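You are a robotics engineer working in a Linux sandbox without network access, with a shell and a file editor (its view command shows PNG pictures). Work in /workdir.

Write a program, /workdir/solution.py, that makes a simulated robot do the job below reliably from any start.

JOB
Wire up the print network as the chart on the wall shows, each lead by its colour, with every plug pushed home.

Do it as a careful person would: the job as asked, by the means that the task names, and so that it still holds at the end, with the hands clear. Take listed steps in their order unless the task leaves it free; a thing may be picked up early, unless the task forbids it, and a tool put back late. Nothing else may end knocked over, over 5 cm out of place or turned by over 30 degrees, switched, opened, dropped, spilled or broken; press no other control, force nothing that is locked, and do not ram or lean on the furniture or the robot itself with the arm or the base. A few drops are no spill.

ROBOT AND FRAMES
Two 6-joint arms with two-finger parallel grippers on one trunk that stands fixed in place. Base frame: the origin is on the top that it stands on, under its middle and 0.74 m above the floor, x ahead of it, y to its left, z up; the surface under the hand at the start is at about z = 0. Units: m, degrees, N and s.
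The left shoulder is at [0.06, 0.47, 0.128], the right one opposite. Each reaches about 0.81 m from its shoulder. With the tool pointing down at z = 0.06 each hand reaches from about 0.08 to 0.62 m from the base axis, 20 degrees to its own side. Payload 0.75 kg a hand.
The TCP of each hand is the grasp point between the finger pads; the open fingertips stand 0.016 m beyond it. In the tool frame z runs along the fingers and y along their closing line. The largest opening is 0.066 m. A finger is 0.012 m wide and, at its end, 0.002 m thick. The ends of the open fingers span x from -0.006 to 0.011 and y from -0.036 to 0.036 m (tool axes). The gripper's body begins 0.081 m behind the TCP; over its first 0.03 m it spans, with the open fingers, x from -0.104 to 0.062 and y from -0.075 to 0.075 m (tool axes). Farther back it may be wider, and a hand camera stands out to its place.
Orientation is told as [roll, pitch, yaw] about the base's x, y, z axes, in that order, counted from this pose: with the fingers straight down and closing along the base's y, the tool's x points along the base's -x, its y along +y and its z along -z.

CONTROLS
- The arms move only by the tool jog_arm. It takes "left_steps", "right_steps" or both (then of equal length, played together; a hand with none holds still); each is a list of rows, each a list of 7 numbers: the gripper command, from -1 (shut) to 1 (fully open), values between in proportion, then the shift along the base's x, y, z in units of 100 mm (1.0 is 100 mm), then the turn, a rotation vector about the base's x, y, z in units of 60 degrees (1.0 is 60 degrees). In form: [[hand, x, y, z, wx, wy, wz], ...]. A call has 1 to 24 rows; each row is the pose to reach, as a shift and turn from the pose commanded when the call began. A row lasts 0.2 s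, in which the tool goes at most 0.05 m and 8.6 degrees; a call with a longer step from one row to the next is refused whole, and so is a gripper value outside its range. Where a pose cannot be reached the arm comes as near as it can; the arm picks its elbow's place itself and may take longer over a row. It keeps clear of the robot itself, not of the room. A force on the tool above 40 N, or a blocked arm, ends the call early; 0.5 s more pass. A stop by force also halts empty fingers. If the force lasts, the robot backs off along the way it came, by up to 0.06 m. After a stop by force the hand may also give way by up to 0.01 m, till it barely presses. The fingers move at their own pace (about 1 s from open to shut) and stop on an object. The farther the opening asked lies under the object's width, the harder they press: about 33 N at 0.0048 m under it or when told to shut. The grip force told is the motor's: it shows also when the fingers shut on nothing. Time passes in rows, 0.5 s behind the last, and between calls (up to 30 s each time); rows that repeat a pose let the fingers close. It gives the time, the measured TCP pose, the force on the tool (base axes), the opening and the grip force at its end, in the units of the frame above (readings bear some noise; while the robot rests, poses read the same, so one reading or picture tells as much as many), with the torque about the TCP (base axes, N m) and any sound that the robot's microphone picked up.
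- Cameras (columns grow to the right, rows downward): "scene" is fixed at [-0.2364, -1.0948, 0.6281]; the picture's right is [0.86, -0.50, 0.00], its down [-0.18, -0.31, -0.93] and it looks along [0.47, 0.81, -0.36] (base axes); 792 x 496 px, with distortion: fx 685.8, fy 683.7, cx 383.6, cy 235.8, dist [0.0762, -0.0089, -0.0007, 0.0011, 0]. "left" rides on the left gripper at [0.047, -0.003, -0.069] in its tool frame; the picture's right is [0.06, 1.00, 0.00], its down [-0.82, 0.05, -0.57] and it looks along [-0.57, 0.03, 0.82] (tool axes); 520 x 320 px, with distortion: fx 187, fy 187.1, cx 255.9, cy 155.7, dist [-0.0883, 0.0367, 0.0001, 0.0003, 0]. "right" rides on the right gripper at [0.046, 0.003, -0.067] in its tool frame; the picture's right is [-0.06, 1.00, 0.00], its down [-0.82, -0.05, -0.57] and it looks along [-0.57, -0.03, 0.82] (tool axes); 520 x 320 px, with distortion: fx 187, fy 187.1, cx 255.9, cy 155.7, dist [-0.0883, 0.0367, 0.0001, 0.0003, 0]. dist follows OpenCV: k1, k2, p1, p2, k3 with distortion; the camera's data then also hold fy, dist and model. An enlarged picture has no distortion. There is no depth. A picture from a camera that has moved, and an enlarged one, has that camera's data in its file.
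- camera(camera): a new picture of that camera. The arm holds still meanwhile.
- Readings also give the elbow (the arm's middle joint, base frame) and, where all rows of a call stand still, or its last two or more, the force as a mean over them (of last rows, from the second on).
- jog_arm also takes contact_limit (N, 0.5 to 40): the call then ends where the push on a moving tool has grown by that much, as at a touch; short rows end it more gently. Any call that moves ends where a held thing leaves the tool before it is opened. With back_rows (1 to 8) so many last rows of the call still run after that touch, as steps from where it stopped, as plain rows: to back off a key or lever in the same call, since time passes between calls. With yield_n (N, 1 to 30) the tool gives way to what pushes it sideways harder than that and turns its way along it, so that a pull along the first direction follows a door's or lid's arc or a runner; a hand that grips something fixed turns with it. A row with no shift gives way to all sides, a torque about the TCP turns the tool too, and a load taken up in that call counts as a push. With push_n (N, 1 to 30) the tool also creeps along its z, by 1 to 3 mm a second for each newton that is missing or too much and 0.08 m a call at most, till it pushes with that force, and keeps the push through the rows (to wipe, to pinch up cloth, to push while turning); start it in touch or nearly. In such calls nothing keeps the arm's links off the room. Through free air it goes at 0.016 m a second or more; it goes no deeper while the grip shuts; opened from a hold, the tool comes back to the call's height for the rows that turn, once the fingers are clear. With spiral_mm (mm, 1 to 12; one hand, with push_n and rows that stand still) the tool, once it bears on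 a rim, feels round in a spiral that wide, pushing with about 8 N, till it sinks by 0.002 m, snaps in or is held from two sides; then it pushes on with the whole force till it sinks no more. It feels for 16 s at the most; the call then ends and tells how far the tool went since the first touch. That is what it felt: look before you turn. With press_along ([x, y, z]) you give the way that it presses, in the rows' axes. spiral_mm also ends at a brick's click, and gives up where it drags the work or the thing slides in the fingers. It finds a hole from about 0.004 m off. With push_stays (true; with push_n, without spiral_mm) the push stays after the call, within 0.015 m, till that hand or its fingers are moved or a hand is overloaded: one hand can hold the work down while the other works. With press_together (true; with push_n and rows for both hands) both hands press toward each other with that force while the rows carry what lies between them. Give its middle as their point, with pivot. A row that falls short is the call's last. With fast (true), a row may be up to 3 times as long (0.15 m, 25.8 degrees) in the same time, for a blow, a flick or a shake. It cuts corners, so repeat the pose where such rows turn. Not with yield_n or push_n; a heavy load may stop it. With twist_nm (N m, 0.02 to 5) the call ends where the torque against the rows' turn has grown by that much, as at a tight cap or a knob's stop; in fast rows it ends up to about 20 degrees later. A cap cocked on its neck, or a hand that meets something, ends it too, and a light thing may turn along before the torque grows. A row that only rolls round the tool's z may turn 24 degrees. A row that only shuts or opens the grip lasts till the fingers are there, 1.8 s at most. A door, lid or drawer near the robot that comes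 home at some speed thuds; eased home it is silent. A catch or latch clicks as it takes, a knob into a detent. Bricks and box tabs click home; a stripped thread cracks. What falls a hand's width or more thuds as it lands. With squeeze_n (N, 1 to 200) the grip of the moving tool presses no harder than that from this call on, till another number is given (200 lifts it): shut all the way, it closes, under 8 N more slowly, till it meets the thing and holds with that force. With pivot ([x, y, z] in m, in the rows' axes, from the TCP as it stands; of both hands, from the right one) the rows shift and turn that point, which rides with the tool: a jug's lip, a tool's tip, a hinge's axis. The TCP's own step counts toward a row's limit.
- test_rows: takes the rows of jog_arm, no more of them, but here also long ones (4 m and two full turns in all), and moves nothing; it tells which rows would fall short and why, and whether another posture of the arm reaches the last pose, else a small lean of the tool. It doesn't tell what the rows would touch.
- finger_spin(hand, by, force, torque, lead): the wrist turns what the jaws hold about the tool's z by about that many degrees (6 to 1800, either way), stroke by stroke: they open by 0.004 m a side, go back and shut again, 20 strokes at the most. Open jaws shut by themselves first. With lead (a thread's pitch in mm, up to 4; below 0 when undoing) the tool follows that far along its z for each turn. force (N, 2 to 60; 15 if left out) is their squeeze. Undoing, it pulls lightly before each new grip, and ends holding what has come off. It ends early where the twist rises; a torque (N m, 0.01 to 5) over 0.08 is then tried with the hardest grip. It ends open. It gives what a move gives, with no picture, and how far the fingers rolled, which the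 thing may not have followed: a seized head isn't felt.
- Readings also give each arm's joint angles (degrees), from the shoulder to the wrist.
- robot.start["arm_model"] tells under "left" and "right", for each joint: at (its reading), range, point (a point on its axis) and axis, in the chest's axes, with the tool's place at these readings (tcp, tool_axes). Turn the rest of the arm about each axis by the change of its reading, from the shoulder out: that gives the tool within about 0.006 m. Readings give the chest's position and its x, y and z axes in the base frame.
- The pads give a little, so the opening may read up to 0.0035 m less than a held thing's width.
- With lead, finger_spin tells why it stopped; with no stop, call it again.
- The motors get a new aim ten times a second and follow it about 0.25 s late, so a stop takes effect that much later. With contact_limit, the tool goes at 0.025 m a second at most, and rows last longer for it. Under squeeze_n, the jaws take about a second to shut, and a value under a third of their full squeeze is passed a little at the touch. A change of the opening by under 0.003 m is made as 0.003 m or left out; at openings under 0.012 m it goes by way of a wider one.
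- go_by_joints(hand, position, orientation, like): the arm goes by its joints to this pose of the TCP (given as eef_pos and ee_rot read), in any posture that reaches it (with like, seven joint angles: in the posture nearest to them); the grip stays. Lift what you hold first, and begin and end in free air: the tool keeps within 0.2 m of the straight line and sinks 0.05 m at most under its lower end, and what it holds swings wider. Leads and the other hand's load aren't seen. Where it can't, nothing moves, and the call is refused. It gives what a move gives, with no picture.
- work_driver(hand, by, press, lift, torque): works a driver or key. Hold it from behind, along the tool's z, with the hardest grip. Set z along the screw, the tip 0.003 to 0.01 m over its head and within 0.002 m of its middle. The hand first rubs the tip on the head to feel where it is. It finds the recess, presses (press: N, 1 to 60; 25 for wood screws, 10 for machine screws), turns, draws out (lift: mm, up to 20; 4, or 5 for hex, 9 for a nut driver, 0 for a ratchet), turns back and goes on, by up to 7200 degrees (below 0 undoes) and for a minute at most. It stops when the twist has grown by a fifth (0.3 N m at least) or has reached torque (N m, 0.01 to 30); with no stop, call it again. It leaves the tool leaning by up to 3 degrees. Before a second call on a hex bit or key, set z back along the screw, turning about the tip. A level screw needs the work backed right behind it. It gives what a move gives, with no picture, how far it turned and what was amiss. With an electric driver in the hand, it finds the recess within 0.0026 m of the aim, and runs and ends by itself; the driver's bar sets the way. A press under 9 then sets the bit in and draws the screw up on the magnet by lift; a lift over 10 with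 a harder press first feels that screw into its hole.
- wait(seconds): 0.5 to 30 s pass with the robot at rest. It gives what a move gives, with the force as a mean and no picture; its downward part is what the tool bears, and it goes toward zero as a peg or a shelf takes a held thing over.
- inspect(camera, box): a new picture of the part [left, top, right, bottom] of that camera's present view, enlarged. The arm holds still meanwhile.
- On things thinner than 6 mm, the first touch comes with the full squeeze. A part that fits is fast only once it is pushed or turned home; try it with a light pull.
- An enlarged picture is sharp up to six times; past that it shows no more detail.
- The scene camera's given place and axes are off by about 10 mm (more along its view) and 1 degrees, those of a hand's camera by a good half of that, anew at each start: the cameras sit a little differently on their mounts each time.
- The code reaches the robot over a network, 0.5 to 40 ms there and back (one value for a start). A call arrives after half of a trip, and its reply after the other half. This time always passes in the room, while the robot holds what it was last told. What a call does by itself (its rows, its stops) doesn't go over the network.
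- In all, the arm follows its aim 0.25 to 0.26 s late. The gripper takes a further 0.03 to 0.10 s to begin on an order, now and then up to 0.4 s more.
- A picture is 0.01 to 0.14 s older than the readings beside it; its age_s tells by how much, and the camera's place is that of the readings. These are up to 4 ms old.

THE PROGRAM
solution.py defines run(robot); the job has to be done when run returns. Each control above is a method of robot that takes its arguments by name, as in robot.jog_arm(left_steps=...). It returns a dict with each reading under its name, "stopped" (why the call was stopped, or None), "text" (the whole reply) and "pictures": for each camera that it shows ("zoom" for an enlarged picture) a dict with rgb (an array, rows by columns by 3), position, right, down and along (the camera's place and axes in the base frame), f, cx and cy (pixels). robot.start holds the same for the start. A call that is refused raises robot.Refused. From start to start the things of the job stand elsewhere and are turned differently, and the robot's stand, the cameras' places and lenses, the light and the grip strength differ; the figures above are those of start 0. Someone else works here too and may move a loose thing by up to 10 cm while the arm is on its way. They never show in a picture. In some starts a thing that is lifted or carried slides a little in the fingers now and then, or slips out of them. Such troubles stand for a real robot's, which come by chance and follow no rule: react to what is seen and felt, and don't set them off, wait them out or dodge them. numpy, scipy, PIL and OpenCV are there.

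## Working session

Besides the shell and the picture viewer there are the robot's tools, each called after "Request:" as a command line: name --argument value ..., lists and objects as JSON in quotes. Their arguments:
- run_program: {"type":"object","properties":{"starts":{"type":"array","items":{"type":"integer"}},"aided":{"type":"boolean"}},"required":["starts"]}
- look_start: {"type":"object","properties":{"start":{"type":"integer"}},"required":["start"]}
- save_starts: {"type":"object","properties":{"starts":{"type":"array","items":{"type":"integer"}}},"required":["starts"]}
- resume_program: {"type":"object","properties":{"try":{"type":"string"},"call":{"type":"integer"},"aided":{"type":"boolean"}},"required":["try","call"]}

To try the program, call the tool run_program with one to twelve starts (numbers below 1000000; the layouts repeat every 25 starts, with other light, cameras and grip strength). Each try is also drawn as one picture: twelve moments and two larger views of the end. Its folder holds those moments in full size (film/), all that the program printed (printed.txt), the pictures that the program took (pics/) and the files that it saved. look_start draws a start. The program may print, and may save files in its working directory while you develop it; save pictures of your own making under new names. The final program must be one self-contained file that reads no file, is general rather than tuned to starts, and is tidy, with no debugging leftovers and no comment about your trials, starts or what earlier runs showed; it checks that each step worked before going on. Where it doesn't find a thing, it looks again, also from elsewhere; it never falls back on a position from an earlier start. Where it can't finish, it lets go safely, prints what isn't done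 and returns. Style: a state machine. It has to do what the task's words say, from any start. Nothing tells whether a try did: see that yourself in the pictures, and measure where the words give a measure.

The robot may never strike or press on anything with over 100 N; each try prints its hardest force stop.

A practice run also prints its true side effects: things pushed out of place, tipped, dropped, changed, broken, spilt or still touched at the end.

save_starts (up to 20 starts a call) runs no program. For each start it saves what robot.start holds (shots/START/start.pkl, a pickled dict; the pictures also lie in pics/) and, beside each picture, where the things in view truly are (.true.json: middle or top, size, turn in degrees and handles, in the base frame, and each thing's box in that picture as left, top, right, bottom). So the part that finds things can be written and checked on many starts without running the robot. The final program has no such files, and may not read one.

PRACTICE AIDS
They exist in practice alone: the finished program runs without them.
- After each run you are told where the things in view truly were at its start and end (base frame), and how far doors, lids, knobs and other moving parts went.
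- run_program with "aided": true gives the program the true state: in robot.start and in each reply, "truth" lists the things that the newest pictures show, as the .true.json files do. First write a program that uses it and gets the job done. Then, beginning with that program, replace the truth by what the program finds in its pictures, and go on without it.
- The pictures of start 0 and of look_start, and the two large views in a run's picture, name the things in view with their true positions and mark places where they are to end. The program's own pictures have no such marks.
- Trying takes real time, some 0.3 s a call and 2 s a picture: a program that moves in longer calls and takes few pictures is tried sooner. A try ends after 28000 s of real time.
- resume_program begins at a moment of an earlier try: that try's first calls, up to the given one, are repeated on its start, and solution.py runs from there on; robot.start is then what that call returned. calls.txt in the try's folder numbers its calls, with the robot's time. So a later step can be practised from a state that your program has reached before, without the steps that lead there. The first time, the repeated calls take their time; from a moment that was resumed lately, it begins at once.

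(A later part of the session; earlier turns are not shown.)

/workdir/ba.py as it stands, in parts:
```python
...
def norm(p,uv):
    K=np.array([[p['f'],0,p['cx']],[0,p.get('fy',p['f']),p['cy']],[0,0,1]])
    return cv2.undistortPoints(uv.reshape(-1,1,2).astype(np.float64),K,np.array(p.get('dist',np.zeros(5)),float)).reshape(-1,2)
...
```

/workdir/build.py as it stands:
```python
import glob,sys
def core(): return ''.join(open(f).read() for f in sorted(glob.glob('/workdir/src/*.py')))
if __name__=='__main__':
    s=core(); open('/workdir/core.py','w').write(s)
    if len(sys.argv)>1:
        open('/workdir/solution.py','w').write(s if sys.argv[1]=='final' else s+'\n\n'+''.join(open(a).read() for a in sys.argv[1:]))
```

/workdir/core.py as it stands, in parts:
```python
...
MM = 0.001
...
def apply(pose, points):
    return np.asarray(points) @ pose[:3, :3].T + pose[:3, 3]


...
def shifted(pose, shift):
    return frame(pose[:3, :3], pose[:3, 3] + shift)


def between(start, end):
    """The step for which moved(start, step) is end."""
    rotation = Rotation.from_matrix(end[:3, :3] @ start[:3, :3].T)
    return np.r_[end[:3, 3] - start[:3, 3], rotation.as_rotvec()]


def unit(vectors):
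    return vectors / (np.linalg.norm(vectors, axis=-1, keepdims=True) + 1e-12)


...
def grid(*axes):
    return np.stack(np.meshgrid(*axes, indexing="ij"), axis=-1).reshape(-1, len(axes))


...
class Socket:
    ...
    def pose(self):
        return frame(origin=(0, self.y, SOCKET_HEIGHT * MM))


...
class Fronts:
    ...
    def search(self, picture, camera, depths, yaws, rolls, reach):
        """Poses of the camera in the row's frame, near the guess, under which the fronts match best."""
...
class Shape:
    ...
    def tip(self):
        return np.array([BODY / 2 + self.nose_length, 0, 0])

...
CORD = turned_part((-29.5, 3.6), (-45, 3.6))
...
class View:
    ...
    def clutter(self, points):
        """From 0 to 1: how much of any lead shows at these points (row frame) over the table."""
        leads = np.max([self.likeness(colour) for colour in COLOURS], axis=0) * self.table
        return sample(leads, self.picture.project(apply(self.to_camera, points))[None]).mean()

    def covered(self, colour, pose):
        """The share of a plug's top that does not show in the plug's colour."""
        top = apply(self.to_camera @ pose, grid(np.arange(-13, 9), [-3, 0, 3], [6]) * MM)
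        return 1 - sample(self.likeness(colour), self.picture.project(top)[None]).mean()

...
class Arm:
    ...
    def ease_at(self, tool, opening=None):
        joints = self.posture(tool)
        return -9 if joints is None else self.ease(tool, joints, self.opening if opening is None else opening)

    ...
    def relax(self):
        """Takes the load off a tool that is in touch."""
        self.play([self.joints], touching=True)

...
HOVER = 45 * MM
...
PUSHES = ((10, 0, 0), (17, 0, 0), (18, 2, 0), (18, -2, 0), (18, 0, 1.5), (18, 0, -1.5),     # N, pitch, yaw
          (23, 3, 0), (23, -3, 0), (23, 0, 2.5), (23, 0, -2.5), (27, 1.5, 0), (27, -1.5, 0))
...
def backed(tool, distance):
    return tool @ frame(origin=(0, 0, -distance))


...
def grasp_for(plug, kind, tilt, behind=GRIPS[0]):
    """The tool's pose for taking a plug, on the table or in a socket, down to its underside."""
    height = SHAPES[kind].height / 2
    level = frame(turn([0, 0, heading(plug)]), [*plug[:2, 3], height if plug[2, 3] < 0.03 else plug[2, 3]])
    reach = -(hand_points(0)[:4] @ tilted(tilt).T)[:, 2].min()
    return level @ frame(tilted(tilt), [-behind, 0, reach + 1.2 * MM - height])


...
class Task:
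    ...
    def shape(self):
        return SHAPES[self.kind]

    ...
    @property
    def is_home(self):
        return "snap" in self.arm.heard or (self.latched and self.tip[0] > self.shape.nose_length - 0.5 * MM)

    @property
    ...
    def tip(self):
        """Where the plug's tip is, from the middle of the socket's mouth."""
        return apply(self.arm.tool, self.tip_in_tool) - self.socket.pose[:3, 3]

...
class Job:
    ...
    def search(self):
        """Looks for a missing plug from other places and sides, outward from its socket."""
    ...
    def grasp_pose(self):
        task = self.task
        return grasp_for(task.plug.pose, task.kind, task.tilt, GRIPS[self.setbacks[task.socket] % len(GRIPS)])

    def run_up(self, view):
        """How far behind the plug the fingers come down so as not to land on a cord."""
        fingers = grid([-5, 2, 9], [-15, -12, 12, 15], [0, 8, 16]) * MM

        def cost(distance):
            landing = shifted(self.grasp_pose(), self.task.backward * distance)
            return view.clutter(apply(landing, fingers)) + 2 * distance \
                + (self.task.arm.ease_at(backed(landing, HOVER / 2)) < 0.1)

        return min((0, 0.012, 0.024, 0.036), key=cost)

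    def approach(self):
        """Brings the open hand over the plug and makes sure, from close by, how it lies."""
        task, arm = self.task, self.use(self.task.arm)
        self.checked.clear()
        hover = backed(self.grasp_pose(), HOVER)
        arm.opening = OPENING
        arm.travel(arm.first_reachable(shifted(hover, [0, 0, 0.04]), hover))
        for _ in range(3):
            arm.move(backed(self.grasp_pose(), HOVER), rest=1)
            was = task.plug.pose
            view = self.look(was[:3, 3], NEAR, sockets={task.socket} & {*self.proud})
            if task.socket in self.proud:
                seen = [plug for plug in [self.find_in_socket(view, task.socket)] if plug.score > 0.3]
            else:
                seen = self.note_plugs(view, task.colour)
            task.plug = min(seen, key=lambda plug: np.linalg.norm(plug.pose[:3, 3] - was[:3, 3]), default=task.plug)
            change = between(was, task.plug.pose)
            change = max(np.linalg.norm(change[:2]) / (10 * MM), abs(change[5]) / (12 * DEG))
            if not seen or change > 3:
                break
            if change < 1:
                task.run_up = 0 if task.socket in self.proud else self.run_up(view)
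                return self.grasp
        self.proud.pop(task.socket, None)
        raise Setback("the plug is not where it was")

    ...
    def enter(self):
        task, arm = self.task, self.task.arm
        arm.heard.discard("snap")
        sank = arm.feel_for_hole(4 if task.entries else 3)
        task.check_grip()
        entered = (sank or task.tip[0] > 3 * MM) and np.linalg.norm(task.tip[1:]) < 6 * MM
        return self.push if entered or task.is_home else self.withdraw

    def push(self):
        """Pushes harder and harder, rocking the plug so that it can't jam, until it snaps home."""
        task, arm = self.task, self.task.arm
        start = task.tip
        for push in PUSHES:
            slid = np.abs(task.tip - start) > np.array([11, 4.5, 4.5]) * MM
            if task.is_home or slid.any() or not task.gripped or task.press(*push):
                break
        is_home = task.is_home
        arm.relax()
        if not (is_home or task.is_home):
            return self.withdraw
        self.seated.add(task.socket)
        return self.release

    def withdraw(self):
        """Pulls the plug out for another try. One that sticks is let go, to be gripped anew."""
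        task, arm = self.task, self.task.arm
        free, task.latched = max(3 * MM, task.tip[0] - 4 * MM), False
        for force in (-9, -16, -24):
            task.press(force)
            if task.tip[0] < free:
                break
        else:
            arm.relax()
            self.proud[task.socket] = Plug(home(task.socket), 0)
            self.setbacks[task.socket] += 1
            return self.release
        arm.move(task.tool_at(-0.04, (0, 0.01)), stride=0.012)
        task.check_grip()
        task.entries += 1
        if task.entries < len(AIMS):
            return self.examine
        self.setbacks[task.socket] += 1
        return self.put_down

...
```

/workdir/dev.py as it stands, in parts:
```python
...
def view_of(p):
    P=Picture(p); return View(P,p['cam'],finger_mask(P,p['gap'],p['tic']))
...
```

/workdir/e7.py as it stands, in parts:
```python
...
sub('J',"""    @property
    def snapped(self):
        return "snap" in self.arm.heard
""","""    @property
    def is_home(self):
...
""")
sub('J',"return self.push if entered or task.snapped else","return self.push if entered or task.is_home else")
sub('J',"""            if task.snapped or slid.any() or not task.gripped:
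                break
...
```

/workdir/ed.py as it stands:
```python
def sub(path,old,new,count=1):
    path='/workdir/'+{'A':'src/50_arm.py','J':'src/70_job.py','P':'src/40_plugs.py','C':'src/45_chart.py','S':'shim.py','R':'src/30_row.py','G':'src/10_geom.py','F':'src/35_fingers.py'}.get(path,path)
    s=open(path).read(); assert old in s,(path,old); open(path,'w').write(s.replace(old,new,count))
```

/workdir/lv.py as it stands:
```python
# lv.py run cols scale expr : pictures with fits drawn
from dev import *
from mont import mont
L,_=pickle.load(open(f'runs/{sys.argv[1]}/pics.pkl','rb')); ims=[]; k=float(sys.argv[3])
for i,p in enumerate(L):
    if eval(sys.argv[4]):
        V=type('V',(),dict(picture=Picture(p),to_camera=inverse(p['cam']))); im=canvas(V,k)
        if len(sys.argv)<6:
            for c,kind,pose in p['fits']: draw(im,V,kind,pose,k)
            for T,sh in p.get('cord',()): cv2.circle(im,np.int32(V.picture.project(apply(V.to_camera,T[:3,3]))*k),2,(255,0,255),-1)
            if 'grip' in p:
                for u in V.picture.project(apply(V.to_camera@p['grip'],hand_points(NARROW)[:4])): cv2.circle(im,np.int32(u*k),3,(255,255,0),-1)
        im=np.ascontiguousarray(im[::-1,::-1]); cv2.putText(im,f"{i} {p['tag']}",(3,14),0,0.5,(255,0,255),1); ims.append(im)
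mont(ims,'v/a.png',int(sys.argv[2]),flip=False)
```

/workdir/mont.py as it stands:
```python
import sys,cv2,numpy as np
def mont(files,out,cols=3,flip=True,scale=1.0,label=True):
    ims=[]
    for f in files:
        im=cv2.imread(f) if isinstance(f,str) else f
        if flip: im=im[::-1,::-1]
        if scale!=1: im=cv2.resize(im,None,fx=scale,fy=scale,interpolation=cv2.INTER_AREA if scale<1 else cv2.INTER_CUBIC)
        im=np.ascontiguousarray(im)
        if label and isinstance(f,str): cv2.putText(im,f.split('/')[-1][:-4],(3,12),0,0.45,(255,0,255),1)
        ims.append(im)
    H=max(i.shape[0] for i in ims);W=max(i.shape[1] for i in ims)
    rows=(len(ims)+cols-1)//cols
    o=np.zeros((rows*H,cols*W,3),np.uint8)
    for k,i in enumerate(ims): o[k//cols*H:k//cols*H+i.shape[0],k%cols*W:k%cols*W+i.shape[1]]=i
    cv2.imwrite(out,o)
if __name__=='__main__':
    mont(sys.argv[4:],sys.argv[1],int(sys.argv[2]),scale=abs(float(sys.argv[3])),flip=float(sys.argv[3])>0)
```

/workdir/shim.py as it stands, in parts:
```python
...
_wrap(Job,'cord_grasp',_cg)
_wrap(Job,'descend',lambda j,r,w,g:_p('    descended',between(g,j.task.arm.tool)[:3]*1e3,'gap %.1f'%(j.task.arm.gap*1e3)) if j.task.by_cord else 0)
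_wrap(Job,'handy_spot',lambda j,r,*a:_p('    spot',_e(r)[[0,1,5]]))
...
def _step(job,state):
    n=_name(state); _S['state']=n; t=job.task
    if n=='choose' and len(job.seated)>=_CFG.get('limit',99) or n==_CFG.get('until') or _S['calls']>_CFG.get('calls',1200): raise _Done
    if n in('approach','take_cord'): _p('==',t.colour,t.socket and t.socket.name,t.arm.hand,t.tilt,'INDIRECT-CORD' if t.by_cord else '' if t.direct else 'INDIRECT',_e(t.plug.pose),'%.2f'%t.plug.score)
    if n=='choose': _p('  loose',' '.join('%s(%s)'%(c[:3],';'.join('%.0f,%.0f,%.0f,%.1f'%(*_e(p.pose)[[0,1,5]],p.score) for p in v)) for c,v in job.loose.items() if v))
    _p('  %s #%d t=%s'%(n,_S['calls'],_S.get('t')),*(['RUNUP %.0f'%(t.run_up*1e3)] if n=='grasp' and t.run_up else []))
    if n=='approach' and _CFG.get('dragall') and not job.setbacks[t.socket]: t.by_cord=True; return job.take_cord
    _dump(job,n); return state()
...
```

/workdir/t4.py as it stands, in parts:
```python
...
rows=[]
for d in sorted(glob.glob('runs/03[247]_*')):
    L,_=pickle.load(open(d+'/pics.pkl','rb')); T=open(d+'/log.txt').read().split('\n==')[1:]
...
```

```bash
cd /workdir && echo '{}' > cfg.json; python3 sm.py 040 | grep -v 'CORD[^!<]*$' | cut -c1-250; for r in runs/040*; do grep -E '^==|^    (cord|descended|spot)' $r/log.txt | sed -E 's/ +/ /g' | awk '/^== .*CORD/{printf "\n%s %s %s", $2,$3,$4} /^ cord /{gsub(/ /,""); printf " %s",$0} /descended/{printf " %s",$0} /spot/{printf "%s",$0}' | head -16; done; python3 lv.py 040_start28 5 0.55 'p["tag"] in ("take_cord",)'
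```

```text
### 040_start26 ['END 824.2 526 seated 14 checked 14']
  SEARCH #457
  check 14 
### 040_start28 ['END 836.3 535 seated 14 checked 14']
  SEARCH #287
  check 14 

black COMPUTER USB cord777666667766  descended [ 0.1 -1.2 0.4] gap 2.4 spot [-150. 269.7 0. ]
black DISK USB cord988787778778  descended [ 0.9 -0.7 0.3] gap 2.6 spot [-150. 340.4 20. ]
yellow GATEWAY WAN cord887887877887  descended [ 0.3 0.3 -0.3] gap 2.4 spot [-150. 111. 0.]
orange LABEL PRINTER cord777777777777  descended [-0.2 0.1 -0.8] gap 2.4 spot [-120. -423.1 0. ]
orange POWER DC cord788777777777  descended [-1. -0.2 -1.8] gap 2.9 spot [-150. -476.1 0. ]
red POWER DC cord666666666666  descended [-0.9 0.5 -0.4] gap 2.9 spot [-180. -303.9 0. ]
red PRINT SERVER cord777777777777  descended [ 0.1 0.4 -0.5] gap 2.4 spot [-180. -256.4 0. ]
grey LABEL PRINTER cord666666666667  descended [-0.8 2.2 0.9] gap 2.4 spot [ -90. -176.3 0. ]
grey PRINT SERVER cord668777677777  descended [-0.4 0.8 0.5] gap 2.4 spot [-180. -137.5 0. ]
green PRINT SERVER cord666666666666  descended [ 1.6 -1.2 0.5] gap 2.4 spot [-180. -55.9 0. ]
green GATEWAY LAN cord666666666666  descended [ 0.3 -1.5 -0.6] gap 2.4 spot [-150. -14.7 0. ]
blue GATEWAY LAN cord777777777786  descended [-0.4 0.2 -0.7] gap 2.9 spot [-90. 101.9 0. ]
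yellow MODEM OUT cord888878878777  descended [ 0.6 -0.9 0.4] gap 2.4 spot [-90. 130.4 0. ]
blue COMPUTER LAN cord878777777778  descended [0.1 0.3 1. ] gap 2.2 spot [-120. 171. 0.]
blue COMPUTER LAN cord766666666666  descended [ 0.2 1.2 -0.4] gap 2.2 spot [-90. 234.7 0. ]
black DISK USB cord666666666666  descended [0.5 0.6 0.3] gap 2.2 spot [-150. 341.9 20. ]
black COMPUTER USB cord666666666667  descended [-0.6 -0.3 -0.2] gap 2.2 spot [-150. 264.5 0. ]
orange LABEL PRINTER cord778778887787  descended [0.3 0.1 0.1] gap 2.2 spot [-120. -354.1 0. ]
orange POWER DC cord888887788888  descended [-0.2 -0.5 -0.9] gap 2.6 spot [-120. -418.2 0. ]
red PRINT SERVER cord677666666667  descended [ 0.3 -0.9 -0.9] gap 3.0 spot [-180. -234.4 0. ]
red POWER DC cord787777777777  descended [-1.2 -0.1 -0.2] gap 2.2 spot [-150. -309. 0.]
grey LABEL PRINTER cord565555566655  descended [ 1.9 -0.2 -0.5] gap 2.2 spot [-180. -175.3 0. ]
grey PRINT SERVER cord555666666666  descended [-0.1 0.5 -0.8] gap 2.2 spot [ -90. -124.3 0. ]
green PRINT SERVER cord666666666666  descended [-0.9 -0.2 -1. ] gap 2.2 spot [-180. -63.8 0. ]
green GATEWAY LAN cord777777777777  descended [-0.8 0.2 0.3] gap 2.2 spot [-150. -11.4 0. ]
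blue GATEWAY LAN cord776766666666  descended [-0.4 -1.4 -0.3] gap 3.0 spot [-150. 128. 0.]
yellow MODEM OUT cord777777777777  descended [ 0.9 0.2 -0.4] gap 2.2 spot [-90. 117.2 0. ]
yellow GATEWAY WAN cord777501678877  descended [ 0.2 -0.1 0.6] gap 2.2 spot [-90. 64. 0.]
```

View /workdir/v/a.png

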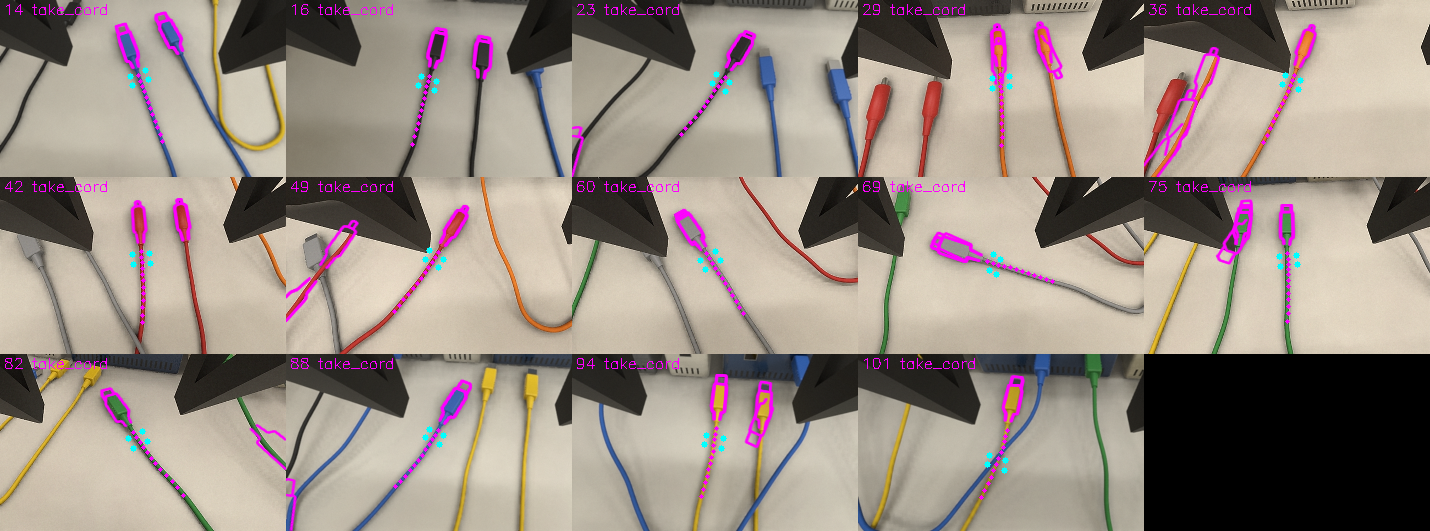

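```bash
cd /workdir && for r in 032 034 037 039 040; do python3 sm.py $r v; done > /tmp/all.txt; grep -c '^#' /tmp/all.txt; grep -E '^###| RU' /tmp/all.txt | sed -E 's/ at\(.*(push[0-9]+)[^!W]*/ \1 /' | grep -B1 ' RU' | grep -v '^--' | cut -c1-170; sed -i 's/03\[247\]_/0{32,34,37,39,40}_/; s/sorted(glob.glob(.*)):$/sorted(sum((glob.glob(f"runs\/{r}_*") for r in sys.argv[1:]),[])):/' t4.py; python3 t4.py 034 037 039 040 2>&1 | sed -n '/^$/,$p' | cut -c1-140
```

```text
467
### 032_start0 ['END 725.1 435 seated 14 checked 14']
#369 green PRINT SERVER LAN right 30 (-44,-62,7;18) 0.97 RU24 h(3.6,-9.4,0.5|0.84) push3 
### 032_start12 ['END 757.5 496 seated 14 checked 14']
#367 red PRINT SERVER DC IN right 35 (-30,-257,7;13) 0.99 RU12 h(2.3,-11.8,-0.|0.92) push0 
#421 grey PRINT SERVER USB right 30 (-20,-165,7;40) 0.93 RU36 << stopped in row 4 (right hand): the force on the tool passed its limit at 40 N (the readin>> !!grasp: stop
#431 grey LABEL PRINTER USB right 25 (-19,-163,6;41) 0.42 RU24 h(7.2,-11.,6.1|0.80) push1 
### 032_start14 ['END 582.3 387 seated 14 checked 14']
#129 red PRINT SERVER DC IN right 35 (-33,-250,7;-6) 0.97 RU12 h(3.5,-10.3,0.1|0.83) push1 
#265 blue GATEWAY LAN 1 left 30 (-106,127,7;-27) 0.98 RU36 h(2.5,-9.4,-4.2|0.93) push4 
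### 034_start10 ['END 687.8 444 seated 14 checked 14']
#59 red PRINT SERVER DC IN right 35 (-43,-251,7;11) 0.70 RU12 h(4.1,-11.2,0.1|0.98) push0 
#151 black COMPUTER USB left 25 (-37,195,6;-15) 0.62 RU12 !!lift: a cord is caught between the fingers PUT_DOWN#160
#311 black COMPUTER USB left 20 (-87,234,6;-31) 0.49 RU12 h(0.7,-13.4,9.5|0.79) push2 
### 034_start13 ['END 609.4 391 seated 14 checked 14']
#270 grey PRINT SERVER USB right 30 (-56,-153,6;-0) 0.69 RU36 h(3.3,-13.6,-0.5|0.95) push0 
#340 red PRINT SERVER DC IN right 30 (-70,-276,7;38) 0.99 RU24 !!lift: a cord is caught between the fingers PUT_DOWN#349
### 034_start4 ['END 616.7 407 seated 14 checked 14']
#58 black DISK USB left 30 (-32,269,6;3) 0.99 RU12 h(2.9,-13.2,0.2|0.96) push0 
#110 blue COMPUTER LAN left 25 (-100,250,7;-13) 0.94 RU36 h(3.,-7.8,5.6|0.55) push4 
#258 grey PRINT SERVER USB right 25 (-132,-131,6;57) 0.75 RU12 h(3.6,-13.,0.2|0.93) push2 
#336 blue GATEWAY LAN 1 left 30 (-157,111,7;-72) 0.72 RU36 !!grasp: the fingers don't hold the plug
### 034_start5 ['END 610.0 396 seated 14 checked 14']
#358 red PRINT SERVER DC IN right 25 (-130,-286,7;50) 0.99 RU12 h(5.3,-11.6,-1.2|0.87) push0 
### 034_start6 ['END 562.6 392 seated 14 checked 14']
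#247 grey PRINT SERVER USB right 30 (-138,-133,6;52) 0.75 RU24 h(3.3,-12.6,0.1|0.98) push0 
### 034_start8 ['END 610.5 393 seated 14 checked 14']
#269 red POWER DC A right 30 (-124,-287,7;26) 0.99 RU12 h(3.8,-10.8,-0.2|0.96) push0 
### 034_start9 ['END 624.1 425 seated 14 checked 14']
#178 blue GATEWAY LAN 1 left 30 (-117,118,7;-47) 0.98 RU36 h(4.,-8.7,-2.|0.92) push4 
#226 yellow GATEWAY WAN left 30 (-72,25,7;-15) 0.66 RU36 !!lift: a cord is caught between the fingers PUT_DOWN#236
#288 grey PRINT SERVER USB right 30 (-125,-135,6;-7) 0.58 RU24 !!lift: a cord is caught between the fingers PUT_DOWN#297
### 037_start15 ['END 658.0 399 seated 14 checked 14']
#187 blue GATEWAY LAN 1 left 30 (-62,125,7;-24) 0.98 RU36 h(1.6,-11.7,1.3|0.99) push0 
#363 red PRINT SERVER DC IN right 20 (-114,-277,7;44) 0.99 RU12 h(6.5,-12.6,-3.2|0.90) push0 
### 037_start16 ['END 660.0 418 seated 14 checked 14']
#36 black DISK USB left 25 (-27,208,6;-0) 0.87 RU12 h(2.8,-13.3,0.7|1.00) push1 
#356 blue GATEWAY LAN 1 left 30 (-117,132,7;-12) 0.98 RU36 h(3.3,-9.4,-4.4|0.85) push4 
### 037_start17 ['END 669.9 417 seated 14 checked 14']
#106 black DISK USB left 30 (-30,307,6;-1) 0.60 RU12 h(3.5,-12.1,0.1|0.99) push0 
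### 037_start18 ['END 627.1 419 seated 14 checked 14']
#63 yellow MODEM OUT left 50 (-33,107,7;-26) 0.97 RU12 h(4.4,-8.5,0.6|0.85) push3 
### 037_start19 ['END 863.6 591 seated 13 checked 13']
#266 red PRINT SERVER DC IN right 30 (-204,-204,7;88) 0.97 RU36 h(3.2,-8.8,0.1|0.97) push0 
#414 yellow MODEM OUT left 40 INDIRECT (-33,64,9;-17) 1.00 RU24 !!grasp: something is in the hand's way
#422 yellow MODEM OUT left 25 INDIRECT (-33,58,8;-16) 1.00 RU12 !!grasp: something is in the hand's way
#430 yellow MODEM OUT left 30 INDIRECT (-33,58,9;-16) 1.00 RU12 << heard: pop>> !!grasp: something is in the hand's way
#528 yellow MODEM OUT left 30 (-30,68,7;-12) 0.85 RU36 !!grasp: something is in the hand's way
#538 yellow MODEM OUT left 40 (-29,66,7;-12) 0.94 RU24 h(-3.4,-10.4,1.1|1.00) !!examine: the plug has slid too far in the fingers PUT_DOWN#550
### 037_start20 ['END 666.7 406 seated 14 checked 14']
#178 blue GATEWAY LAN 1 left 30 (-102,143,7;-10) 0.99 RU24 h(4.5,-9.9,-1.|0.87) push1 
#226 red POWER DC A right 30 (-24,-326,7;22) 0.98 RU12 h(2.6,-10.8,2.8|0.67) push0 
### 037_start21 ['END 619.5 401 seated 14 checked 14']
#269 grey LABEL PRINTER USB right 30 (-95,-251,6;-37) 0.59 RU24 h(16.1,-13.3,1.5|0.62) !!examine: the plug has slid too far in the fingers PUT_DOWN#280
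#331 blue GATEWAY LAN 1 left 25 (-117,100,7;-46) 0.99 RU24 !!grasp: the fingers don't hold the plug
### 037_start24 ['END 633.7 391 seated 14 checked 14']
#176 orange LABEL PRINTER DC IN right 50 (-38,-354,7;16) 0.97 RU12 h(5.,-9.7,-0.1|0.87) push0 
#326 green PRINT SERVER LAN right 30 (-92,-75,7;58) 0.90 RU36 h(2.2,-10.3,0.5|0.93) push1 
### 039_start19 ['END 833.3 557 seated 14 checked 14']
#501 yellow GATEWAY WAN left 30 (-97,32,7;-74) 0.62 RU12 h(5.5,-4.3,-14.5|0.78) !!examine: the plug has slid too far in the fingers PUT_DOWN#516
### 040_start26 ['END 824.2 526 seated 14 checked 14']
#247 red PRINT SERVER DC IN right 30 (-185,-221,7;71) 0.99 RU12 h(0.8,-9.7,-0.6|0.86) push0 
### 040_start28 ['END 836.3 535 seated 14 checked 14']
#92 black COMPUTER USB left 30 (-135,251,6;-44) 0.96 RU12 h(3.6,-14.3,0.1|1.00) push0 
#229 red POWER DC A right 30 (-152,-346,7;-64) 0.85 RU12 h(2.1,-11.4,-0.4|0.92) push0 
#398 green GATEWAY LAN 2 left 30 (-152,23,7;55) 0.96 RU12 h(2.6,-10.1,-0.7|0.90) push2 
#432 blue GATEWAY LAN 1 left 25 (-130,114,7;-34) 0.96 RU36 h(3.,-9.6,-7.2|0.75) push1 

19 34 cov 0.44 034_start9 229 yellow 30 [-72.  25.] 0.55 lift:a cord is caught between the f 
12 25 cov 0.28 037_start21 272 grey 30 [ -95. -251.] 0.01 examine:the plug has slid too far in t 
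65 81 cov 0.02 034_start4 339 blue 30 [-157.  111.] None grasp:the fingers don't hold the plu 
37 50 cov 0.00 034_start10 315 black 20 [-87. 234.] 0.24 None 
66 76 cov 0.00 034_start9 291 grey 30 [-125. -135.] 0.30 lift:a cord is caught between the f 
73 86 cov 0.00 034_start9 350 red 30 [-157. -385.] None grasp:stopped in row 2 (right hand): 
54 60 cov 0.00 037_start15 240 grey 30 [ -53. -152.] 0.26 None 
83 91 cov 0.00 037_start16 93 blue 40 [-163.  310.] None grasp:something is in the hand's way 
16 26 cov 0.00 037_start17 274 blue 30 [-62. 154.] 0.00 examine:the plug has slid too far in t 
32 34 cov 0.00 037_start19 531 yellow 30 [-30.  68.] None grasp:something is in the hand's way 
30 33 cov 0.00 037_start19 541 yellow 40 [-29.  66.] 0.00 examine:the plug has slid too far in t 
29 42 cov 0.00 037_start21 334 blue 25 [-117.  100.] None grasp:the fingers don't hold the plu 
31 31 cov 0.00 039_start19 508 yellow 30 [-100.   33.] 0.00 examine:the plug has slid too far in t 
```

```bash
cd /workdir && cat > t6.py <<'EOF'
from dev import *
import glob,re
rows=[]
for d in sorted(sum((glob.glob(f"runs/{r}_*") for r in sys.argv[1:]),[])):
    L,_=pickle.load(open(d+'/pics.pkl','rb')); T=open(d+'/log.txt').read().split('\n==')[1:]
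    for t in T:
        m=re.search(r'pic (\d+) [^\n]*\n(?:    INSOCKET[^\n]*\n)?  grasp #(\d+)[^\n]*RUNUP (\d+)',t)
        if not m: continue
        tilt=int(re.search(r'(left|right) (-?\d+)',t)[2]); p=L[int(m[1])]; k=p['task']
        V=view_of(p)
        near=[f[2] for f in p['fits'] if np.linalg.norm(f[2][:3,3]-k['plug'][:3,3])<0.012]; pose=min(near,key=lambda f:np.linalg.norm(between(f,k['plug'])/[1,1,1,9,9,9])) if near else k['plug']
        g=grasp_for(pose,k['kind'],tilt); fingers = grid([-5, 2, 9], [-15, -12, 12, 15], [0, 8, 16]) * MM
        c=[V.clutter(apply(shifted(g,-unit(pose[:3,0]*[1,1,0])*x),fingers)) for x in (0,.012,.024,.036)]
        sb=re.search(r'SETBACK (\w+) .*?Setback ([^\n]*)->',t)
        rows.append((c[0],c[int(m[3])//12],V.covered(k['colour'],pose),d[5:],m[1],k['colour'],'RU'+m[3],sb and sb[1]+':'+sb[2][:24]))
for r in sorted(rows,key=lambda r:-r[0]): print('%.2f %.2f cov %.2f'%r[:3],*r[3:])
EOF
python3 t6.py 032 034 037 039 040
```

```text
0.46 0.00 cov 0.00 037_start15 44 blue RU36 None
0.41 0.07 cov 0.00 037_start24 70 green RU36 None
0.39 0.01 cov 0.00 037_start19 119 yellow RU36 grasp:something is in the hand
0.37 0.01 cov 0.00 032_start12 96 grey RU24 None
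0.35 0.00 cov 0.00 034_start4 30 blue RU36 None
0.35 0.00 cov 0.00 032_start12 94 grey RU36 grasp:stopped in row 4 (right 
0.31 0.03 cov 0.00 037_start20 44 blue RU24 None
0.28 0.00 cov 0.00 034_start13 61 grey RU36 None
0.27 0.00 cov 0.00 040_start28 90 blue RU36 None
0.24 0.00 cov 0.00 034_start9 42 blue RU36 None
0.24 0.14 cov 0.00 037_start21 73 blue RU24 grasp:the fingers don't hold t
0.22 0.01 cov 0.00 037_start16 74 blue RU36 None
0.19 0.03 cov 0.44 034_start9 51 yellow RU36 lift:a cord is caught between
0.19 0.00 cov 0.00 034_start9 62 grey RU24 lift:a cord is caught between
0.18 0.00 cov 0.00 032_start14 60 blue RU36 None
0.18 0.09 cov 0.02 034_start4 71 blue RU36 grasp:the fingers don't hold t
0.15 0.00 cov 0.00 037_start19 92 yellow RU24 grasp:something is in the hand
0.14 0.02 cov 0.01 034_start10 40 black RU12 lift:a cord is caught between
0.13 0.00 cov 0.16 034_start13 74 red RU24 lift:a cord is caught between
0.12 0.00 cov 0.28 037_start21 60 grey RU24 examine:the plug has slid too fa
0.11 0.00 cov 0.00 034_start6 55 grey RU24 None
0.11 0.00 cov 0.00 037_start19 61 red RU36 None
0.09 0.00 cov 0.00 040_start28 25 black RU12 None
0.09 0.00 cov 0.00 037_start15 75 red RU12 None
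0.08 0.00 cov 0.00 037_start19 121 yellow RU24 examine:the plug has slid too fa
0.07 0.00 cov 0.00 032_start0 74 green RU24 None
0.06 0.00 cov 0.00 034_start5 76 red RU12 None
0.06 0.00 cov 0.00 034_start4 19 black RU12 None
0.06 0.00 cov 0.00 034_start4 58 grey RU12 None
0.06 0.01 cov 0.00 037_start19 94 yellow RU12 grasp:something is in the hand
0.06 0.00 cov 0.00 040_start28 51 red RU12 None
0.06 0.00 cov 0.00 040_start28 84 green RU12 None
0.06 0.03 cov 0.00 037_start18 19 yellow RU12 None
0.06 0.00 cov 0.00 032_start14 33 red RU12 None
0.05 0.00 cov 0.00 039_start19 11 yellow RU12 examine:the plug has slid too fa
0.05 0.00 cov 0.00 034_start10 19 red RU12 None
0.05 0.00 cov 0.00 040_start26 56 red RU12 None
0.04 0.01 cov 0.00 037_start19 96 yellow RU12 grasp:something is in the hand
0.04 0.00 cov 0.00 037_start17 29 black RU12 None
0.04 0.01 cov 0.00 034_start10 69 black RU12 None
0.03 0.00 cov 0.00 037_start20 52 red RU12 None
0.03 0.00 cov 0.00 037_start24 42 orange RU12 None
0.03 0.00 cov 0.00 032_start12 79 red RU12 None
0.03 0.00 cov 0.00 034_start8 57 red RU12 None
0.02 0.00 cov 0.00 037_start16 14 black RU12 None
```

```bash
cd /workdir && cat > e3.py <<'EOF'
from ed import sub
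sub('J','''        """How far behind the plug the fingers come down so as not to land on a cord."""
        fingers = grid([-5, 2, 9], [-15, -12, 12, 15], [0, 8, 16]) * MM

        def cost(distance):
            landing = shifted(self.grasp_pose(), self.task.backward * distance)
            return view.clutter(apply(landing, fingers)) + 2 * distance \\
                + (self.task.arm.ease_at(backed(landing, HOVER / 2)) < 0.1)

        return min((0, 0.012, 0.024, 0.036), key=cost)
''','''        """How far behind the plug the fingers come down so as not to land on a cord, and the clutter there."""
        task, options = self.task, []
        fingers = grid([-5, 2, 9], [-15, -12, 12, 15], [0, 8, 16]) * MM
        for distance in (0, 0.012, 0.024, 0.036):
            landing = shifted(self.grasp_pose(), task.backward * distance)
            if not distance or task.arm.ease_at(backed(landing, HOVER / 2)) > 0.1:
                options.append((distance, view.clutter(apply(landing, fingers))))
        return min(options, key=lambda option: 2 * option[0] + option[1])
''')
sub('J','''            if change < 1:
                task.run_up = 0 if task.socket in self.proud else self.run_up(view)
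                return self.grasp
''','''            if change < 1 and task.socket in self.proud:
                return self.grasp
            if change < 1:
                task.run_up, clutter = self.run_up(view)
                buried = clutter > 0.06 or view.covered(task.colour, task.plug.pose) > 0.12
                return self.take_cord if buried and self.setbacks[task.socket] < 2 else self.grasp
''')
sub('J','''    def is_home(self):
        return "snap" in self.arm.heard or (self.latched and self.tip[0] > self.shape.nose_length - 0.5 * MM)
''','''    def snapped(self):
        return "snap" in self.arm.heard
''')
sub('J','entered or task.is_home else','entered or task.snapped else')
sub('J','''        for push in PUSHES:
''','''        for push in PUSHES[:6] if task.latched else PUSHES:
''')
sub('J','if task.is_home or slid.any()','if task.snapped or slid.any()')
sub('J','''        is_home = task.is_home
        arm.relax()
        if not (is_home or task.is_home):
''','''        arm.relax()
        if not (task.snapped or task.latched):
''')
sub('J','''        free, task.latched = max(3 * MM, task.tip[0] - 4 * MM), False
''','''        free, task.latched = max(3 * MM, task.tip[0] - 4 * MM), False
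''')
sub('S',"'INDIRECT-CORD' if t.by_cord","'INDIRECT-CORD' if n=='take_cord'")
sub('S',"if j.task.by_cord else 0","if _S['state']=='take_cord' else 0")
EOF
python3 e3.py && python3 build.py shim.py && cat cfg.json
```

```text
{}
```

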